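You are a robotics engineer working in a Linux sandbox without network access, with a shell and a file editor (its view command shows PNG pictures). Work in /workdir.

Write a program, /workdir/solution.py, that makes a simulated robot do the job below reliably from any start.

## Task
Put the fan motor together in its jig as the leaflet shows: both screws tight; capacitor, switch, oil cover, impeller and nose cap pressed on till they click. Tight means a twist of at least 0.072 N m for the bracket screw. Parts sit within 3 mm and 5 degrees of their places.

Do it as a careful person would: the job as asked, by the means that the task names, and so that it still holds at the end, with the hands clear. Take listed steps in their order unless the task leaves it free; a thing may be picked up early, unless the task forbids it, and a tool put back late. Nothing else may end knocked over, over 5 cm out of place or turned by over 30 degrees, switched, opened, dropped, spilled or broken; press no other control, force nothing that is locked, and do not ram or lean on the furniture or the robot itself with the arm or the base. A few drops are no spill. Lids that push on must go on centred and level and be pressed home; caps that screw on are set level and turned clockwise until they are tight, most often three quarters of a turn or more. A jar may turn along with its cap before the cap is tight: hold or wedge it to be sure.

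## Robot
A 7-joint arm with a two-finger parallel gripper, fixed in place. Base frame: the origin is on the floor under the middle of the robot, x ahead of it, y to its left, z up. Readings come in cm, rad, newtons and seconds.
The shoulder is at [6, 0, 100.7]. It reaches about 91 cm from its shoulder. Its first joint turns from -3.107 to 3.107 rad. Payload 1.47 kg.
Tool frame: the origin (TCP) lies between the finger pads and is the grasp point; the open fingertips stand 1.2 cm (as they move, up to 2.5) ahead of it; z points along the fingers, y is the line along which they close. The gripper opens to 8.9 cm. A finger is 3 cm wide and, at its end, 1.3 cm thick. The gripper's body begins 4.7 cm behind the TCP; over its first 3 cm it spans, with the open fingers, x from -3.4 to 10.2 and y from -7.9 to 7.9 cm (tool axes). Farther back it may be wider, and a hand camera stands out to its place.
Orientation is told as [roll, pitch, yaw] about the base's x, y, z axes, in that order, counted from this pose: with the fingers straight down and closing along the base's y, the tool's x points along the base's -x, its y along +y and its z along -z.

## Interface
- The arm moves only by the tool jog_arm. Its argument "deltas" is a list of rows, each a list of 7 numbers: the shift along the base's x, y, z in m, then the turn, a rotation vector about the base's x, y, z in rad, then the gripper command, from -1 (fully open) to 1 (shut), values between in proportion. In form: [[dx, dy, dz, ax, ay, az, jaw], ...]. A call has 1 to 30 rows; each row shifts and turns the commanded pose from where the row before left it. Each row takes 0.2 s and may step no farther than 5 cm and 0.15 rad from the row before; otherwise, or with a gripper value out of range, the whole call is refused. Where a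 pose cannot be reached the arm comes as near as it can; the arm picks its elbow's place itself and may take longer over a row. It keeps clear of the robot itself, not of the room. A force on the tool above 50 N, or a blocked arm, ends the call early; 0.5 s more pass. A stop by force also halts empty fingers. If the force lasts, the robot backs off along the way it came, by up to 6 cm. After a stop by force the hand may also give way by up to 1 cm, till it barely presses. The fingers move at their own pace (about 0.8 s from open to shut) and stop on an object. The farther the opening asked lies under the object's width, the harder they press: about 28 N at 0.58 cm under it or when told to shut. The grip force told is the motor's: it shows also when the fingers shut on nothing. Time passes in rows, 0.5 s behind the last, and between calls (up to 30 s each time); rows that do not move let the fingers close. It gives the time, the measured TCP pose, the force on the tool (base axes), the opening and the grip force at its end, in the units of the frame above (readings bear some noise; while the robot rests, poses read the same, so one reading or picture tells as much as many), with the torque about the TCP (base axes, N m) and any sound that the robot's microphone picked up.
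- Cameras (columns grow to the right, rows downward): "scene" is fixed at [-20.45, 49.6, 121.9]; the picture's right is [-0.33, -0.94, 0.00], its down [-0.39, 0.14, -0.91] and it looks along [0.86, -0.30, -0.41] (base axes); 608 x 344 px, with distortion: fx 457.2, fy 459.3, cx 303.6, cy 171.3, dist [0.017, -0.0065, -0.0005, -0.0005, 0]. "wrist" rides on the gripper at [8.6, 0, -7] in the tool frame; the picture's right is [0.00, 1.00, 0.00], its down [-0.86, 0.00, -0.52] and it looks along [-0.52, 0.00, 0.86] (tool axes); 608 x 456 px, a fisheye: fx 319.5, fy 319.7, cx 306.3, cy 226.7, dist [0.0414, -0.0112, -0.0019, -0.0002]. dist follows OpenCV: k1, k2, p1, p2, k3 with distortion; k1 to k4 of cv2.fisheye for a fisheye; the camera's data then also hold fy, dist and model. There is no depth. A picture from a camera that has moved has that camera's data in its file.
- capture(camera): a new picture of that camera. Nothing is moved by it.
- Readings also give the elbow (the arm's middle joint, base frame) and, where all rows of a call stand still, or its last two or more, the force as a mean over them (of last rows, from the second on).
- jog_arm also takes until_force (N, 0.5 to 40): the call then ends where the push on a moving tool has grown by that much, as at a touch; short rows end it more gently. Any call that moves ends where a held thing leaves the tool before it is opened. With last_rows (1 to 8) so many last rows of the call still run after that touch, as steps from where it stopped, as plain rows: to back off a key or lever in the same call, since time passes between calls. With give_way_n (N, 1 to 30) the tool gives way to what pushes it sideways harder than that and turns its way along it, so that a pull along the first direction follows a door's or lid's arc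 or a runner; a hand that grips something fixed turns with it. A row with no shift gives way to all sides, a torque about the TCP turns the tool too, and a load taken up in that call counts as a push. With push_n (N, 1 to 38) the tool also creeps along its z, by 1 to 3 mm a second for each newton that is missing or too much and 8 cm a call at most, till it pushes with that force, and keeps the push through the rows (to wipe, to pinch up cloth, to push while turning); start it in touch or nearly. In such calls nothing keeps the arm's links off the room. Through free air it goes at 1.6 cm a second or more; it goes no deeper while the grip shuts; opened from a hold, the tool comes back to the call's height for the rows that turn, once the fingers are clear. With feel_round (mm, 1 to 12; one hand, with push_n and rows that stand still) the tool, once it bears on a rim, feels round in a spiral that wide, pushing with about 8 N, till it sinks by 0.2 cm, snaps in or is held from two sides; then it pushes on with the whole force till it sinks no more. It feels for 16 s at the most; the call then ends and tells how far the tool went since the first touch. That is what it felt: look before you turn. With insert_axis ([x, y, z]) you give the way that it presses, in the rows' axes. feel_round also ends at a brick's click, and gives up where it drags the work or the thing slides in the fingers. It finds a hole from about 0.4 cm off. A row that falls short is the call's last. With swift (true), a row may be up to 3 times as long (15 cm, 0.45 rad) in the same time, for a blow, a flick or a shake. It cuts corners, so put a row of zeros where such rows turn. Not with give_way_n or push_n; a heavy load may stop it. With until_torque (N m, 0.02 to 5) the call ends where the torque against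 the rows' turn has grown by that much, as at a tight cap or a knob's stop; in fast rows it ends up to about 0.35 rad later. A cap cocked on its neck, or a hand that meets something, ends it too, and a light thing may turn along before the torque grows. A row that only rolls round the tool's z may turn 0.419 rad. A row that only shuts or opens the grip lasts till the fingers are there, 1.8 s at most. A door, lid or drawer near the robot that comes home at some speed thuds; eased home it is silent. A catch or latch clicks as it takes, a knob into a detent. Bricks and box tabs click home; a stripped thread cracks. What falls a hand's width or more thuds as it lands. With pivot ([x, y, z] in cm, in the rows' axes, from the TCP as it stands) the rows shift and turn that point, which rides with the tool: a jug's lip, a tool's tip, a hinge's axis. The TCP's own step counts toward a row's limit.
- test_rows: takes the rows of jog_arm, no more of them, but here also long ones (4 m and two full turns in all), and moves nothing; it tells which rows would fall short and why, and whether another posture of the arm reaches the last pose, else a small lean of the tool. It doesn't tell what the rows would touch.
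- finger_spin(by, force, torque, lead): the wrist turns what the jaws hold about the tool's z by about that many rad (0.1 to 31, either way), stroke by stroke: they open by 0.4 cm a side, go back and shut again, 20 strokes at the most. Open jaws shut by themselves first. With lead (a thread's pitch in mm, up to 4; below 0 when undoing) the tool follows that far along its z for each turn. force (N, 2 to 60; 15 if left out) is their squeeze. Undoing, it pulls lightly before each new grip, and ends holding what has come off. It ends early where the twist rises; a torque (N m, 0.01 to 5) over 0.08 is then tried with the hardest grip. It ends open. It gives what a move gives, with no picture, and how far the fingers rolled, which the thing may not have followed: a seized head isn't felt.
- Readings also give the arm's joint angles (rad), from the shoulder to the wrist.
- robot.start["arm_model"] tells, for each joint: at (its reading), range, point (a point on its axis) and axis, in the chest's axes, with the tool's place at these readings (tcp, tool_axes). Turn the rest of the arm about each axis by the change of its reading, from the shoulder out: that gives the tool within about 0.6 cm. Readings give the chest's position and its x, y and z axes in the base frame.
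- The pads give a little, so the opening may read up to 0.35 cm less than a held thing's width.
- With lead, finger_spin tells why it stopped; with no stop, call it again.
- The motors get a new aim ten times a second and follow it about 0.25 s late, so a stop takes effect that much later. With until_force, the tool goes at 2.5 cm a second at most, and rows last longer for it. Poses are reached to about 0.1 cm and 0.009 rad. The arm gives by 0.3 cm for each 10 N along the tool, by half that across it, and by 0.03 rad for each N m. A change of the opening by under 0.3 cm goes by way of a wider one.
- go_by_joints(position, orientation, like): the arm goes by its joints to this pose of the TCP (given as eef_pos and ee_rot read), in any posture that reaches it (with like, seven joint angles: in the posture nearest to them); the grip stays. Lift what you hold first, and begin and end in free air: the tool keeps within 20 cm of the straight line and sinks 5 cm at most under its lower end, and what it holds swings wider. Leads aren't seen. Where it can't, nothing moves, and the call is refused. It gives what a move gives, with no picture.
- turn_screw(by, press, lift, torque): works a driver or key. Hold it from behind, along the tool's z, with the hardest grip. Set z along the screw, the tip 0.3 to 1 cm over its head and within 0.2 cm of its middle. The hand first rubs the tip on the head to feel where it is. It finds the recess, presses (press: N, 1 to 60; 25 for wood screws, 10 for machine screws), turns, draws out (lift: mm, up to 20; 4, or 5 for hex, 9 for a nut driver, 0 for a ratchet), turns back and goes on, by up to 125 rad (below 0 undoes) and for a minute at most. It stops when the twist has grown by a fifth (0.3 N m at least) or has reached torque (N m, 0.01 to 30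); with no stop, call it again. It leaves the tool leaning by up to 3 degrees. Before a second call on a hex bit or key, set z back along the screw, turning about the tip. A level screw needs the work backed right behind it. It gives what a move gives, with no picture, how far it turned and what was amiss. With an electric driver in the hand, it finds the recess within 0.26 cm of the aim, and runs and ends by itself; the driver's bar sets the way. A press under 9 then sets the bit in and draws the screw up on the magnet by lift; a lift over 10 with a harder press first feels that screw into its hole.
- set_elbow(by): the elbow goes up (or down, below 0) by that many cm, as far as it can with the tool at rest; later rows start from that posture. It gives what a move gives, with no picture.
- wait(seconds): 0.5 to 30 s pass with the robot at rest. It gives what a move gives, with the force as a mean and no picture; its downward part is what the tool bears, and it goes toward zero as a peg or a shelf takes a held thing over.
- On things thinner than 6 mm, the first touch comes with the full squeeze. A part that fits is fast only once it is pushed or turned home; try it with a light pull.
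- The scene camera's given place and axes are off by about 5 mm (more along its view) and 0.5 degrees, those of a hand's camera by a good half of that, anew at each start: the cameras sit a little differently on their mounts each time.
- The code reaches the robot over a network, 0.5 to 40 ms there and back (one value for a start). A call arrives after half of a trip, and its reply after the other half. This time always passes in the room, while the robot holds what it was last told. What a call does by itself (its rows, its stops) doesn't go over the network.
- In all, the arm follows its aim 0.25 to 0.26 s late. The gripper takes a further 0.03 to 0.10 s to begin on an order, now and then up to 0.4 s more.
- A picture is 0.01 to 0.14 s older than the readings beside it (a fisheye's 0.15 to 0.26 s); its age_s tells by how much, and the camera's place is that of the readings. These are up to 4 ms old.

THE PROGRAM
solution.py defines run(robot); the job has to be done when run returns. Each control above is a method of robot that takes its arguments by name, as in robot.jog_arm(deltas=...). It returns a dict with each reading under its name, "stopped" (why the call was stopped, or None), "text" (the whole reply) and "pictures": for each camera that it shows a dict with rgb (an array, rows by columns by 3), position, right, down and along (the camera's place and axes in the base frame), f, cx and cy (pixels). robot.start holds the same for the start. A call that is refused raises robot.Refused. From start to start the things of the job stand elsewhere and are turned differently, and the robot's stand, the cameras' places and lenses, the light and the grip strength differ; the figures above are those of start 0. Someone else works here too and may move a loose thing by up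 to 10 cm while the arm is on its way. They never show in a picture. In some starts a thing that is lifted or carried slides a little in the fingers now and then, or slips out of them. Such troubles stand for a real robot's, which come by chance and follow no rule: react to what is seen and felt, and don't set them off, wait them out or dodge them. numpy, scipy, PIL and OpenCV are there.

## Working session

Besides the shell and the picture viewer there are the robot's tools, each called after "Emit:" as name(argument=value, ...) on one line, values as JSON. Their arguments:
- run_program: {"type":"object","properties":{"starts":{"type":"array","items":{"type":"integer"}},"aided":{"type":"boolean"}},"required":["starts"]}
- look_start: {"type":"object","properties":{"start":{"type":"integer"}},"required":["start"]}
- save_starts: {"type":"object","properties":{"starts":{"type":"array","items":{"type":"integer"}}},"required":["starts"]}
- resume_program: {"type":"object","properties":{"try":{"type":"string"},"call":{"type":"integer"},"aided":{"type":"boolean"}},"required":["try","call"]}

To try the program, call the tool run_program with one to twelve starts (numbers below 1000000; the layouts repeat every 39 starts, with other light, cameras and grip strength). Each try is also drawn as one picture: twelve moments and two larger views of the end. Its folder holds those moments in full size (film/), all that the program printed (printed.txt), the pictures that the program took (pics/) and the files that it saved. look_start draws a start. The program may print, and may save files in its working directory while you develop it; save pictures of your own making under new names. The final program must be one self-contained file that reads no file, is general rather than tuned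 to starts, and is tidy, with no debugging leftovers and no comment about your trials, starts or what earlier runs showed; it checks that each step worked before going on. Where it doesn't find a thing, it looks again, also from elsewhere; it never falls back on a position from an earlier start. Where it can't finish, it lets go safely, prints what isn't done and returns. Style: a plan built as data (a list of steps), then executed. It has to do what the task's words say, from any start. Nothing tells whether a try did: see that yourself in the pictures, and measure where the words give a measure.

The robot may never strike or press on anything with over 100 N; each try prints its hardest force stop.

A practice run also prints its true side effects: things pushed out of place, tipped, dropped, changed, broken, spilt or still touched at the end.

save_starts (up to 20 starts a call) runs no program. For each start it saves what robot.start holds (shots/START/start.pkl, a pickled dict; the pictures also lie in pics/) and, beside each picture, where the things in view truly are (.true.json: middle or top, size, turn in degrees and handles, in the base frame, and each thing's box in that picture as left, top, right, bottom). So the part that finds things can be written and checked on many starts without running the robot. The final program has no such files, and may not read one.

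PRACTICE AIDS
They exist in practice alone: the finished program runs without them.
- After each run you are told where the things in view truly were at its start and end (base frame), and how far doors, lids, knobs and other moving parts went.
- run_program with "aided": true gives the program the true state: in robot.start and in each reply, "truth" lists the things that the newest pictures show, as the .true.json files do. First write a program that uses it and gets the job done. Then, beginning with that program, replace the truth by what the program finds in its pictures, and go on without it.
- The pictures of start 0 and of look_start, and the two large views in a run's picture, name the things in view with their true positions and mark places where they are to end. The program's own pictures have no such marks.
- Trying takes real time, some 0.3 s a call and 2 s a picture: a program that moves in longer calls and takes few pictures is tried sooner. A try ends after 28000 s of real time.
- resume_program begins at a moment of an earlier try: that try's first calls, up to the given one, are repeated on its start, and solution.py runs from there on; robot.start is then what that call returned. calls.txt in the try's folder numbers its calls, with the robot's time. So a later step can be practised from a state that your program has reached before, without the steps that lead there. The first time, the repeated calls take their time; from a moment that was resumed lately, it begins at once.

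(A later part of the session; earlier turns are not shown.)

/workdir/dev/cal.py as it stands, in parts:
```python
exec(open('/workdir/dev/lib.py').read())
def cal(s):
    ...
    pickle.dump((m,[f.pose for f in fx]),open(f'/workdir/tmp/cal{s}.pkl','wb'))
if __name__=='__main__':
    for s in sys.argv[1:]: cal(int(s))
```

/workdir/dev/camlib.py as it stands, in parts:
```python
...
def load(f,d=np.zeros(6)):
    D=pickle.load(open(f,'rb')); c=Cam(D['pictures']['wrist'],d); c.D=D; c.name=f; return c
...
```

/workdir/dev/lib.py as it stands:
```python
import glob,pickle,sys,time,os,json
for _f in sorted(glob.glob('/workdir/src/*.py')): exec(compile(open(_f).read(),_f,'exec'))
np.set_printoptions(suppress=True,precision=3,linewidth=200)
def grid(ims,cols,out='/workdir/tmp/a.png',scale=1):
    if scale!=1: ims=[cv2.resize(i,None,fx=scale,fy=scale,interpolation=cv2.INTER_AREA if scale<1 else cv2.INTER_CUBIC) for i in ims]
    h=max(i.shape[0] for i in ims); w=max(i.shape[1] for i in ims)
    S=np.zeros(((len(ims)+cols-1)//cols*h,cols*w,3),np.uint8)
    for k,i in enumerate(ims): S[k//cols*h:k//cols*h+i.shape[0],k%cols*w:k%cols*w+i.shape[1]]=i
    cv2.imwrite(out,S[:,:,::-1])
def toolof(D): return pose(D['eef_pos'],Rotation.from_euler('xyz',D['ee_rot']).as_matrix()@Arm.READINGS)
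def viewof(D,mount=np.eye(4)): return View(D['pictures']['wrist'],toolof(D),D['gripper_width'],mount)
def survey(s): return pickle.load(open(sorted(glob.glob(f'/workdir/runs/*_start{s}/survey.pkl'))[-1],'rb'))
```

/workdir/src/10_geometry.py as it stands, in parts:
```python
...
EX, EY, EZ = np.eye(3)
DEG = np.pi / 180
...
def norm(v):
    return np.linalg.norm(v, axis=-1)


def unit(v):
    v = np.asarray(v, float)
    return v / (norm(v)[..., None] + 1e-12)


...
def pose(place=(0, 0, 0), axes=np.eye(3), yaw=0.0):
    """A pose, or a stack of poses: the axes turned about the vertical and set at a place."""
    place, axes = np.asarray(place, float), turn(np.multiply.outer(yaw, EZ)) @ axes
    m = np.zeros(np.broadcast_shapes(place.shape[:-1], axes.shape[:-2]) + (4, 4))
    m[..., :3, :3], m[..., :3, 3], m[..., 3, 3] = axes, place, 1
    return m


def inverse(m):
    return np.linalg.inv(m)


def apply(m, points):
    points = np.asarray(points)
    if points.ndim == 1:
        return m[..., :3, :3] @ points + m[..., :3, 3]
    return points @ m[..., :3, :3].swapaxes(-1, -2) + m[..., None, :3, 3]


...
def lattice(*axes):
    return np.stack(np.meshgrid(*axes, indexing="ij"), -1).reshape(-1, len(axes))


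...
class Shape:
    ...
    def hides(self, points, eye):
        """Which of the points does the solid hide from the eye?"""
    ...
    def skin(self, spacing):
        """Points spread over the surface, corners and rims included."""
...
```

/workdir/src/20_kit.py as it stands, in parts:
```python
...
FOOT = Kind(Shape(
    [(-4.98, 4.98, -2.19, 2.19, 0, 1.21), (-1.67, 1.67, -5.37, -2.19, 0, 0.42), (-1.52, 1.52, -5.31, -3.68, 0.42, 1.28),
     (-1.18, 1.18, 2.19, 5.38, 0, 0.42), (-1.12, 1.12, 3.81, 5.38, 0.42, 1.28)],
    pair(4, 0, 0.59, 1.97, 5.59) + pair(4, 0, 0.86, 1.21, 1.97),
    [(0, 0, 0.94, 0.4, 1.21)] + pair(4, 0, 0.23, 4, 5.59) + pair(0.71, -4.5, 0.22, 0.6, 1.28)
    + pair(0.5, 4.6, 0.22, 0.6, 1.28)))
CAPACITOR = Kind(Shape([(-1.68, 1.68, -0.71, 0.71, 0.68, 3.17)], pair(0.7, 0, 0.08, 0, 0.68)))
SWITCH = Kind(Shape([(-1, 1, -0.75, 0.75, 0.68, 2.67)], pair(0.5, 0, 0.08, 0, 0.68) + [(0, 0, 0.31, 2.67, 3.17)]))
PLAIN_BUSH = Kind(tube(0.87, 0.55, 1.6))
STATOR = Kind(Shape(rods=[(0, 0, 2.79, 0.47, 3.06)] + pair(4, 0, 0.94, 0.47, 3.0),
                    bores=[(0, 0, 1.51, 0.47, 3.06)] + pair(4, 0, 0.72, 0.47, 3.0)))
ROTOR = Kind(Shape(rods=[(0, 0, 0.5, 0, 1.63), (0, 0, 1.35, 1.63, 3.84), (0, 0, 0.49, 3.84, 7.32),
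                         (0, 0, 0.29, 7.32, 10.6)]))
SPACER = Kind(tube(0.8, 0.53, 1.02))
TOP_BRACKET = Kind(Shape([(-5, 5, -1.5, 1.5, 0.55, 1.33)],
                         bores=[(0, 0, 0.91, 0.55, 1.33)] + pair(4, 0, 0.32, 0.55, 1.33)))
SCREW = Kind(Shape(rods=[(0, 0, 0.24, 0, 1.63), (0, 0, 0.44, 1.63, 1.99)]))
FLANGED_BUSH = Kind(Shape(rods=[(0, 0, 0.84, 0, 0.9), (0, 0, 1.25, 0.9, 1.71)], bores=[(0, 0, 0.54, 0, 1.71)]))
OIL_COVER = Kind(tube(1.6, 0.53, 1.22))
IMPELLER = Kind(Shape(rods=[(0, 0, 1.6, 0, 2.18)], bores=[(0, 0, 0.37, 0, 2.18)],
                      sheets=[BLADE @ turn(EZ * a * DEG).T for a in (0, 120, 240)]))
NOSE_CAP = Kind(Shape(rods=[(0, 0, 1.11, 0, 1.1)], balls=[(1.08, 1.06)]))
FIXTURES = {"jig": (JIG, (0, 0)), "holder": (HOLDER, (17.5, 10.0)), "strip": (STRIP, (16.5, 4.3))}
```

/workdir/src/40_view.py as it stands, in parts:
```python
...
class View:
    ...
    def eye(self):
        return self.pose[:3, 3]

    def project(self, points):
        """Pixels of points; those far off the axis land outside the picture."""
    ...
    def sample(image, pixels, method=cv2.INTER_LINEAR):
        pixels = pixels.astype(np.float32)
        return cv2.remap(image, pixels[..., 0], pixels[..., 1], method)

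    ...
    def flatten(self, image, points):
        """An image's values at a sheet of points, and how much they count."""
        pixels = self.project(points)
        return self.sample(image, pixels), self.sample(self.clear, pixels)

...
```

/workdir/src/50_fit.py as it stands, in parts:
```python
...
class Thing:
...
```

```bash
cd /workdir; cat >> dev/lib.py <<'E'
S15=[0,1,2,3,4,6,10,13,16,18,20,22,29,33,37]
def loaded(s):
    B,st,out=survey(s); m,fp=pickle.load(open(f'/workdir/tmp/cal{s}.pkl','rb'))
    return [viewof(D,m) for D in out],fp,out
def mosaic(views,J,z=0,box=(-42,38,-16,28),ppc=8):
    us=np.arange(box[0],box[1],1/ppc); vs=np.arange(box[3],box[2],-1/ppc); P=apply(J,lattice(vs,us,[z])[:,[1,0,2]]).reshape(len(vs),len(us),3)
    tot=0;cnt=1e-30
    for v in views:
        im,seen=v.flatten(v.rgb.astype(np.float32),P); w=(seen>.99)*np.exp(-norm((P-v.eye)[...,:2])**2/20.,dtype=np.float64)+(seen>.99)*1e-25; tot=tot+im*w[...,None]; cnt=cnt+w
    return np.ascontiguousarray((tot/cnt[...,None]).astype(np.uint8))
E
python - <<'E'
exec(open('/workdir/dev/lib.py').read())
ims=[]
for s in S15:
    views,fp,out=loaded(s); im=mosaic(views,fp[0],ppc=7.5)
    for u in (-30,-25,30,35): cv2.line(im,(int((u+42)*7.5),0),(int((u+42)*7.5),400),(255,0,0),1)
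    for v in (-10,25): cv2.line(im,(0,int((28-v)*7.5)),(700,int((28-v)*7.5)),(255,0,0),1)
    cv2.putText(im,str(s),(3,20),0,.7,(255,255,0),2); ims.append(im)
grid(ims,3)
E
```

```text
(no output)
```

View /workdir/tmp/a.png

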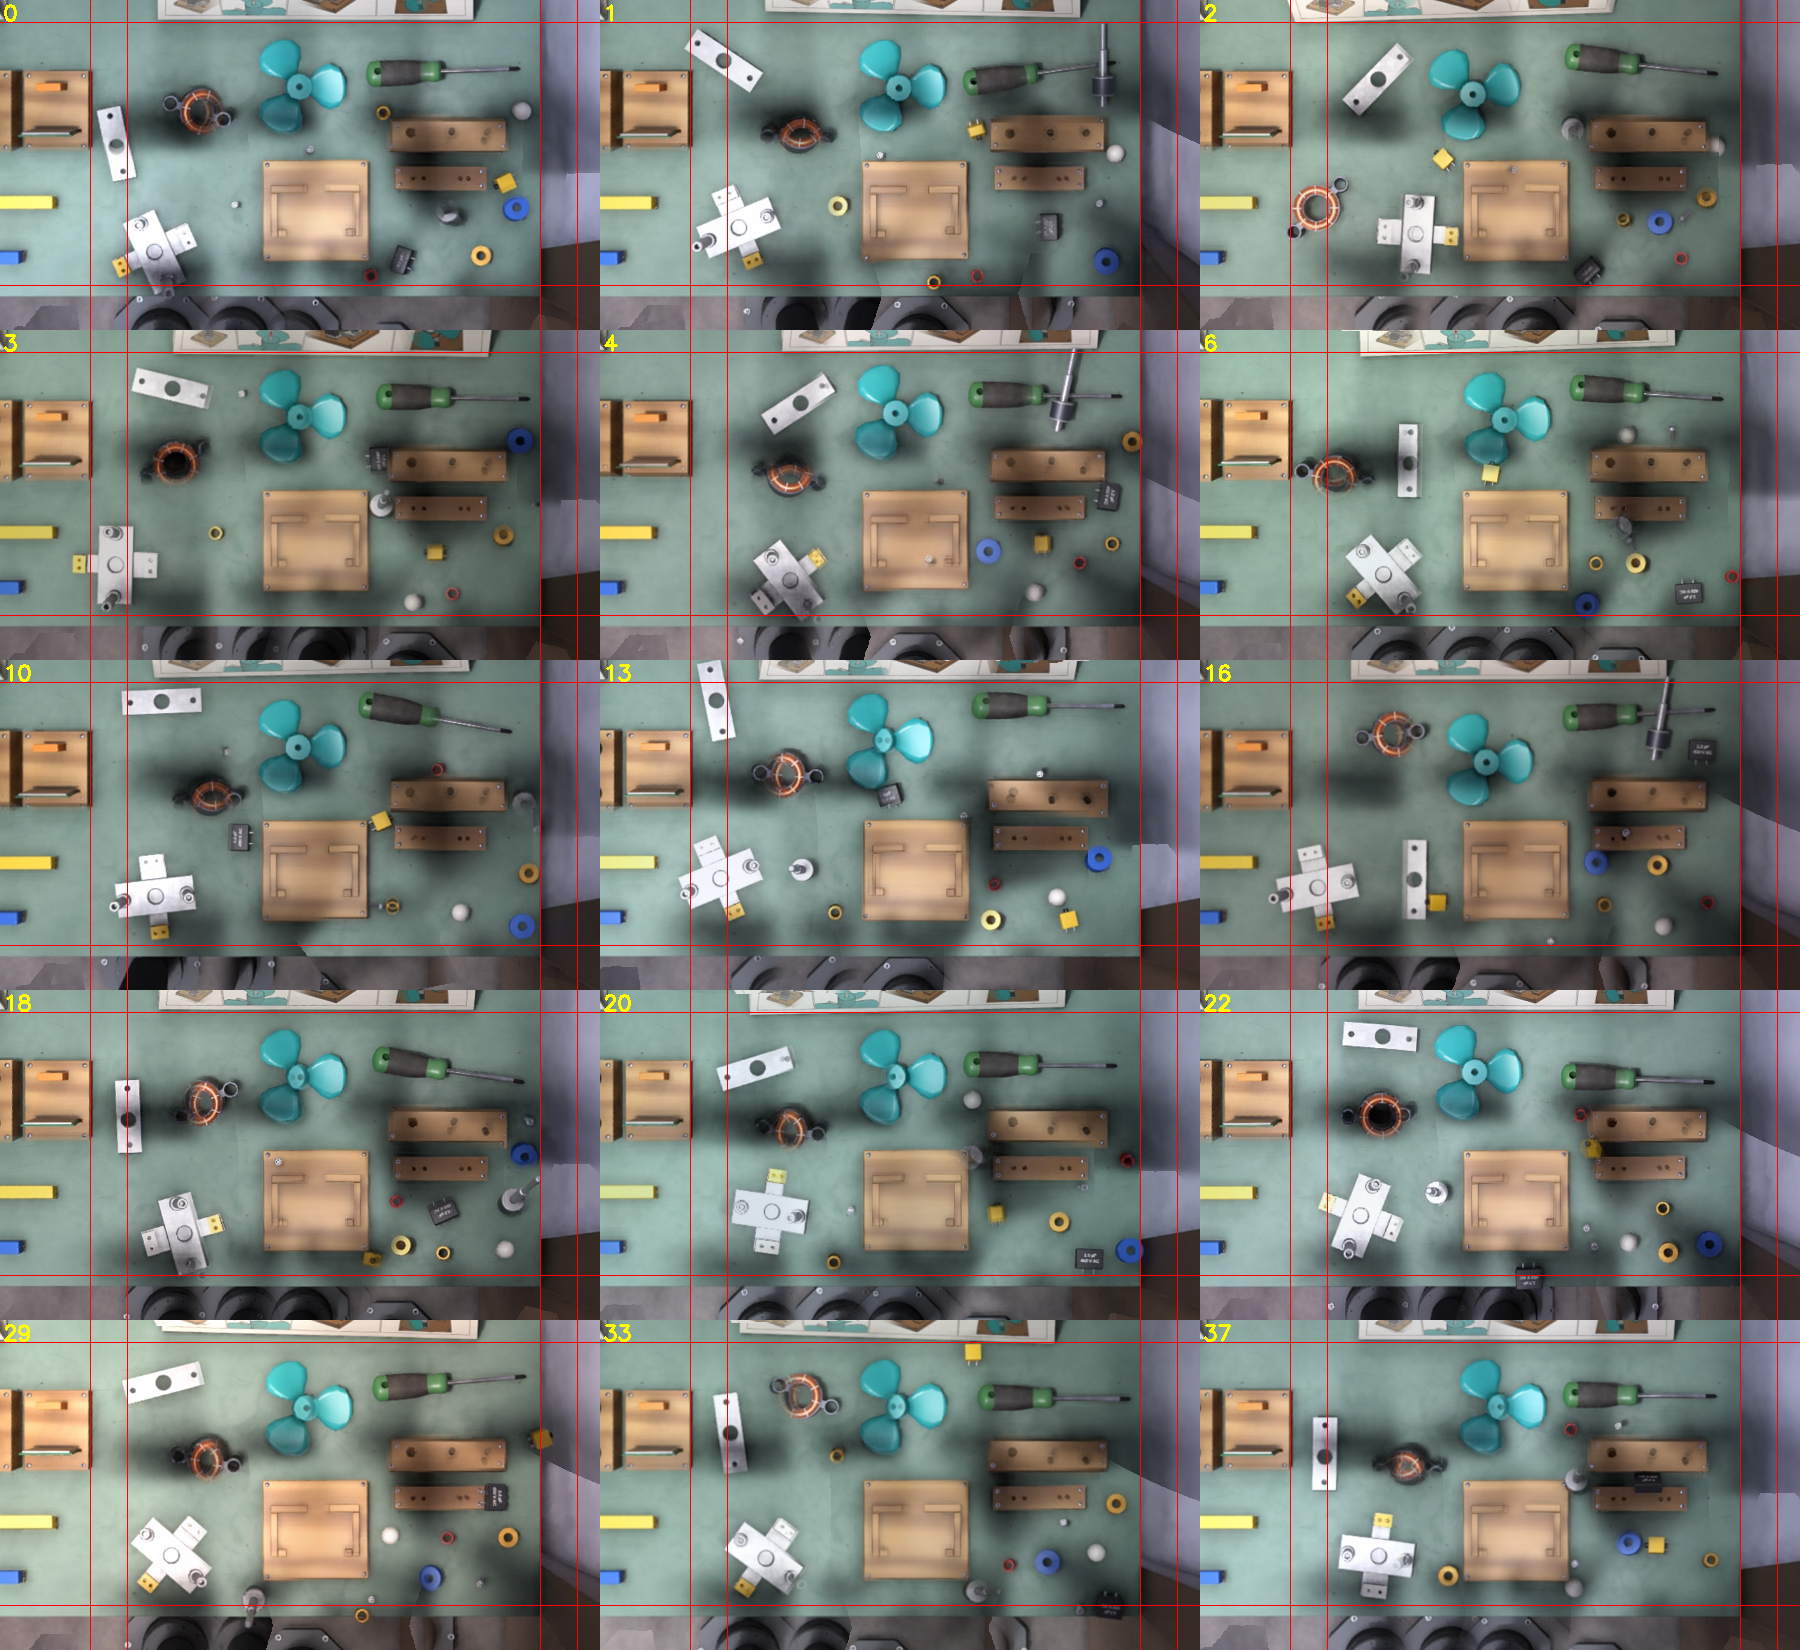

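```bash
cd /workdir
cat > dev/col.py <<'E'
exec(open('/workdir/dev/lib.py').read())
K={'motor foot bracket':(FOOT,2.8),'plain bush':(PLAIN_BUSH,.8),'wound stator':(STATOR,1.8),'rotor':(ROTOR,5.3),'shaft spacer':(SPACER,.5),'motor top bracket':(TOP_BRACKET,.65),'flanged bush':(FLANGED_BUSH,.85),'bracket screw':(SCREW,1),'oil cover':(OIL_COVER,.6),'fan impeller':(IMPELLER,1.1),'nose cap':(NOSE_CAP,1.05),'run capacitor':(CAPACITOR,0),'speed switch':(SWITCH,0)}
def truths(out):
    T={}
    for D in out:
        for t in D['truth']: T[(t['name'],round(t['centre'][0]),round(t['centre'][1]))]=t
    return list(T.values())
if __name__=='__main__':
  data={}
  for s in S15:
    views,fp,out=loaded(s); J=fp[0]; th=[Thing(n,k,p) for (n,(k,_)),p in zip(FIXTURES.items(),fp)]; extra=[]
    for t in truths(out):
        if t['name'] not in K: continue
        k,h=K[t['name']]
        if t['tilt']>3:
            if k in (CAPACITOR,SWITCH): extra.append((t['name'],np.array(t['centre'])+lattice([-.3,0,.3],[-.3,0,.3],[.3])))
            continue
        p=pose(np.array(t['centre'])-EZ*h,yaw=t['yaw']*DEG)
        if k is IMPELLER: p=p@pose((-.8,-.1,0))
        x=Thing(t['name'],k,p); fit([x],views,th,(.3,.3,0,0,0,.1),(2,1.5,1)); th.append(x)
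    G=apply(J,lattice(np.arange(-28,29,1.),np.arange(-10,23,1.),[0]))
    def col(v,P):
        px=v.project(P)[None]; ok=v.sample(v.clear,px)[0]>.99; return v.sample(v.logs,px)[0][ok]
    ref=np.median(np.concatenate([col(v,G) for v in views]),0); print(s,ref)
    for v in views:
        def vis(P,me=None):
            ok=np.ones(len(P),bool)
            for o in th:
                b=inverse(o.pose); ok&=~o.kind.shape.hides(apply(b,P+.05*unit(v.eye-P)),apply(b,v.eye))
            return P[ok]
        uv=apply(inverse(J),G); g=G[~((uv[:,0]>5)&(uv[:,1]>14))]
        for n,P in extra: g=g[norm((g-P[4])[:,:2])>3.5]
        data.setdefault('table',[]).append(col(v,vis(g))-ref)
        for o in th:
            if norm(o.middle-v.eye)>38: continue
            P=vis(apply(o.pose,o.kind.shape.skin(.25 if o.kind.size<3 else .6)))
            b=inverse(o.pose); r=unit(P-v.eye); ok=np.ones(len(P),bool)
            for d in np.r_[np.eye(3)[:2],-np.eye(3)[:2]]@v.pose[:3,:3].T*.12: ok&=o.kind.shape.hides(apply(b,P+d+r*6),apply(b,v.eye))
            if ok.any(): data.setdefault(o.name if o.name not in FIXTURES else 'wood',[]).append(col(v,P[ok])-ref)
        for n,P in extra: data.setdefault(n,[]).append(col(v,P)-ref)
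  data={k:np.concatenate(v) for k,v in data.items()}; pickle.dump(data,open('tmp/col.pkl','wb'))
  ims=[]
  for k,x in data.items():
    a=np.histogram2d(-x[:,2],x[:,1],220,[(-1,1.9),(-1.2,1.7)])[0]; b=np.histogram2d(-x[:,0],x[:,1],220,[(-1.1,2.2),(-1.2,1.7)])[0]
    im=np.hstack([a/a.max(),b/b.max()]); im=cv2.cvtColor((255*im**.35).astype(np.uint8),cv2.COLOR_GRAY2RGB)
    cv2.drawMarker(im,(91,76),(255,0,0),0,9); cv2.drawMarker(im,(311,73),(255,0,0),0,9); cv2.putText(im,k,(3,214),0,.5,(255,255,0),1); im[:,0]=im[0]=90; ims.append(im)
  grid(ims,4)
E
python dev/col.py | tr '\n' ' '
```

```text
0 [ 4.953 -0.17  -0.023] 1 [ 4.863 -0.156 -0.045] 2 [ 4.829 -0.136 -0.076] 3 [ 4.766 -0.148 -0.082] 4 [ 4.844 -0.139 -0.052] 6 [ 4.867 -0.163 -0.091] 10 [ 4.756 -0.151 -0.058] 13 [ 4.933 -0.163 -0.041] 16 [ 4.679 -0.127 -0.071] 18 [ 4.855 -0.141 -0.062] 20 [ 4.857 -0.187 -0.048] 22 [ 4.962 -0.153 -0.025] 29 [ 4.983 -0.089 -0.097] 33 [ 4.841 -0.171 -0.065] 37 [ 4.885 -0.164 -0.03 ] 
```

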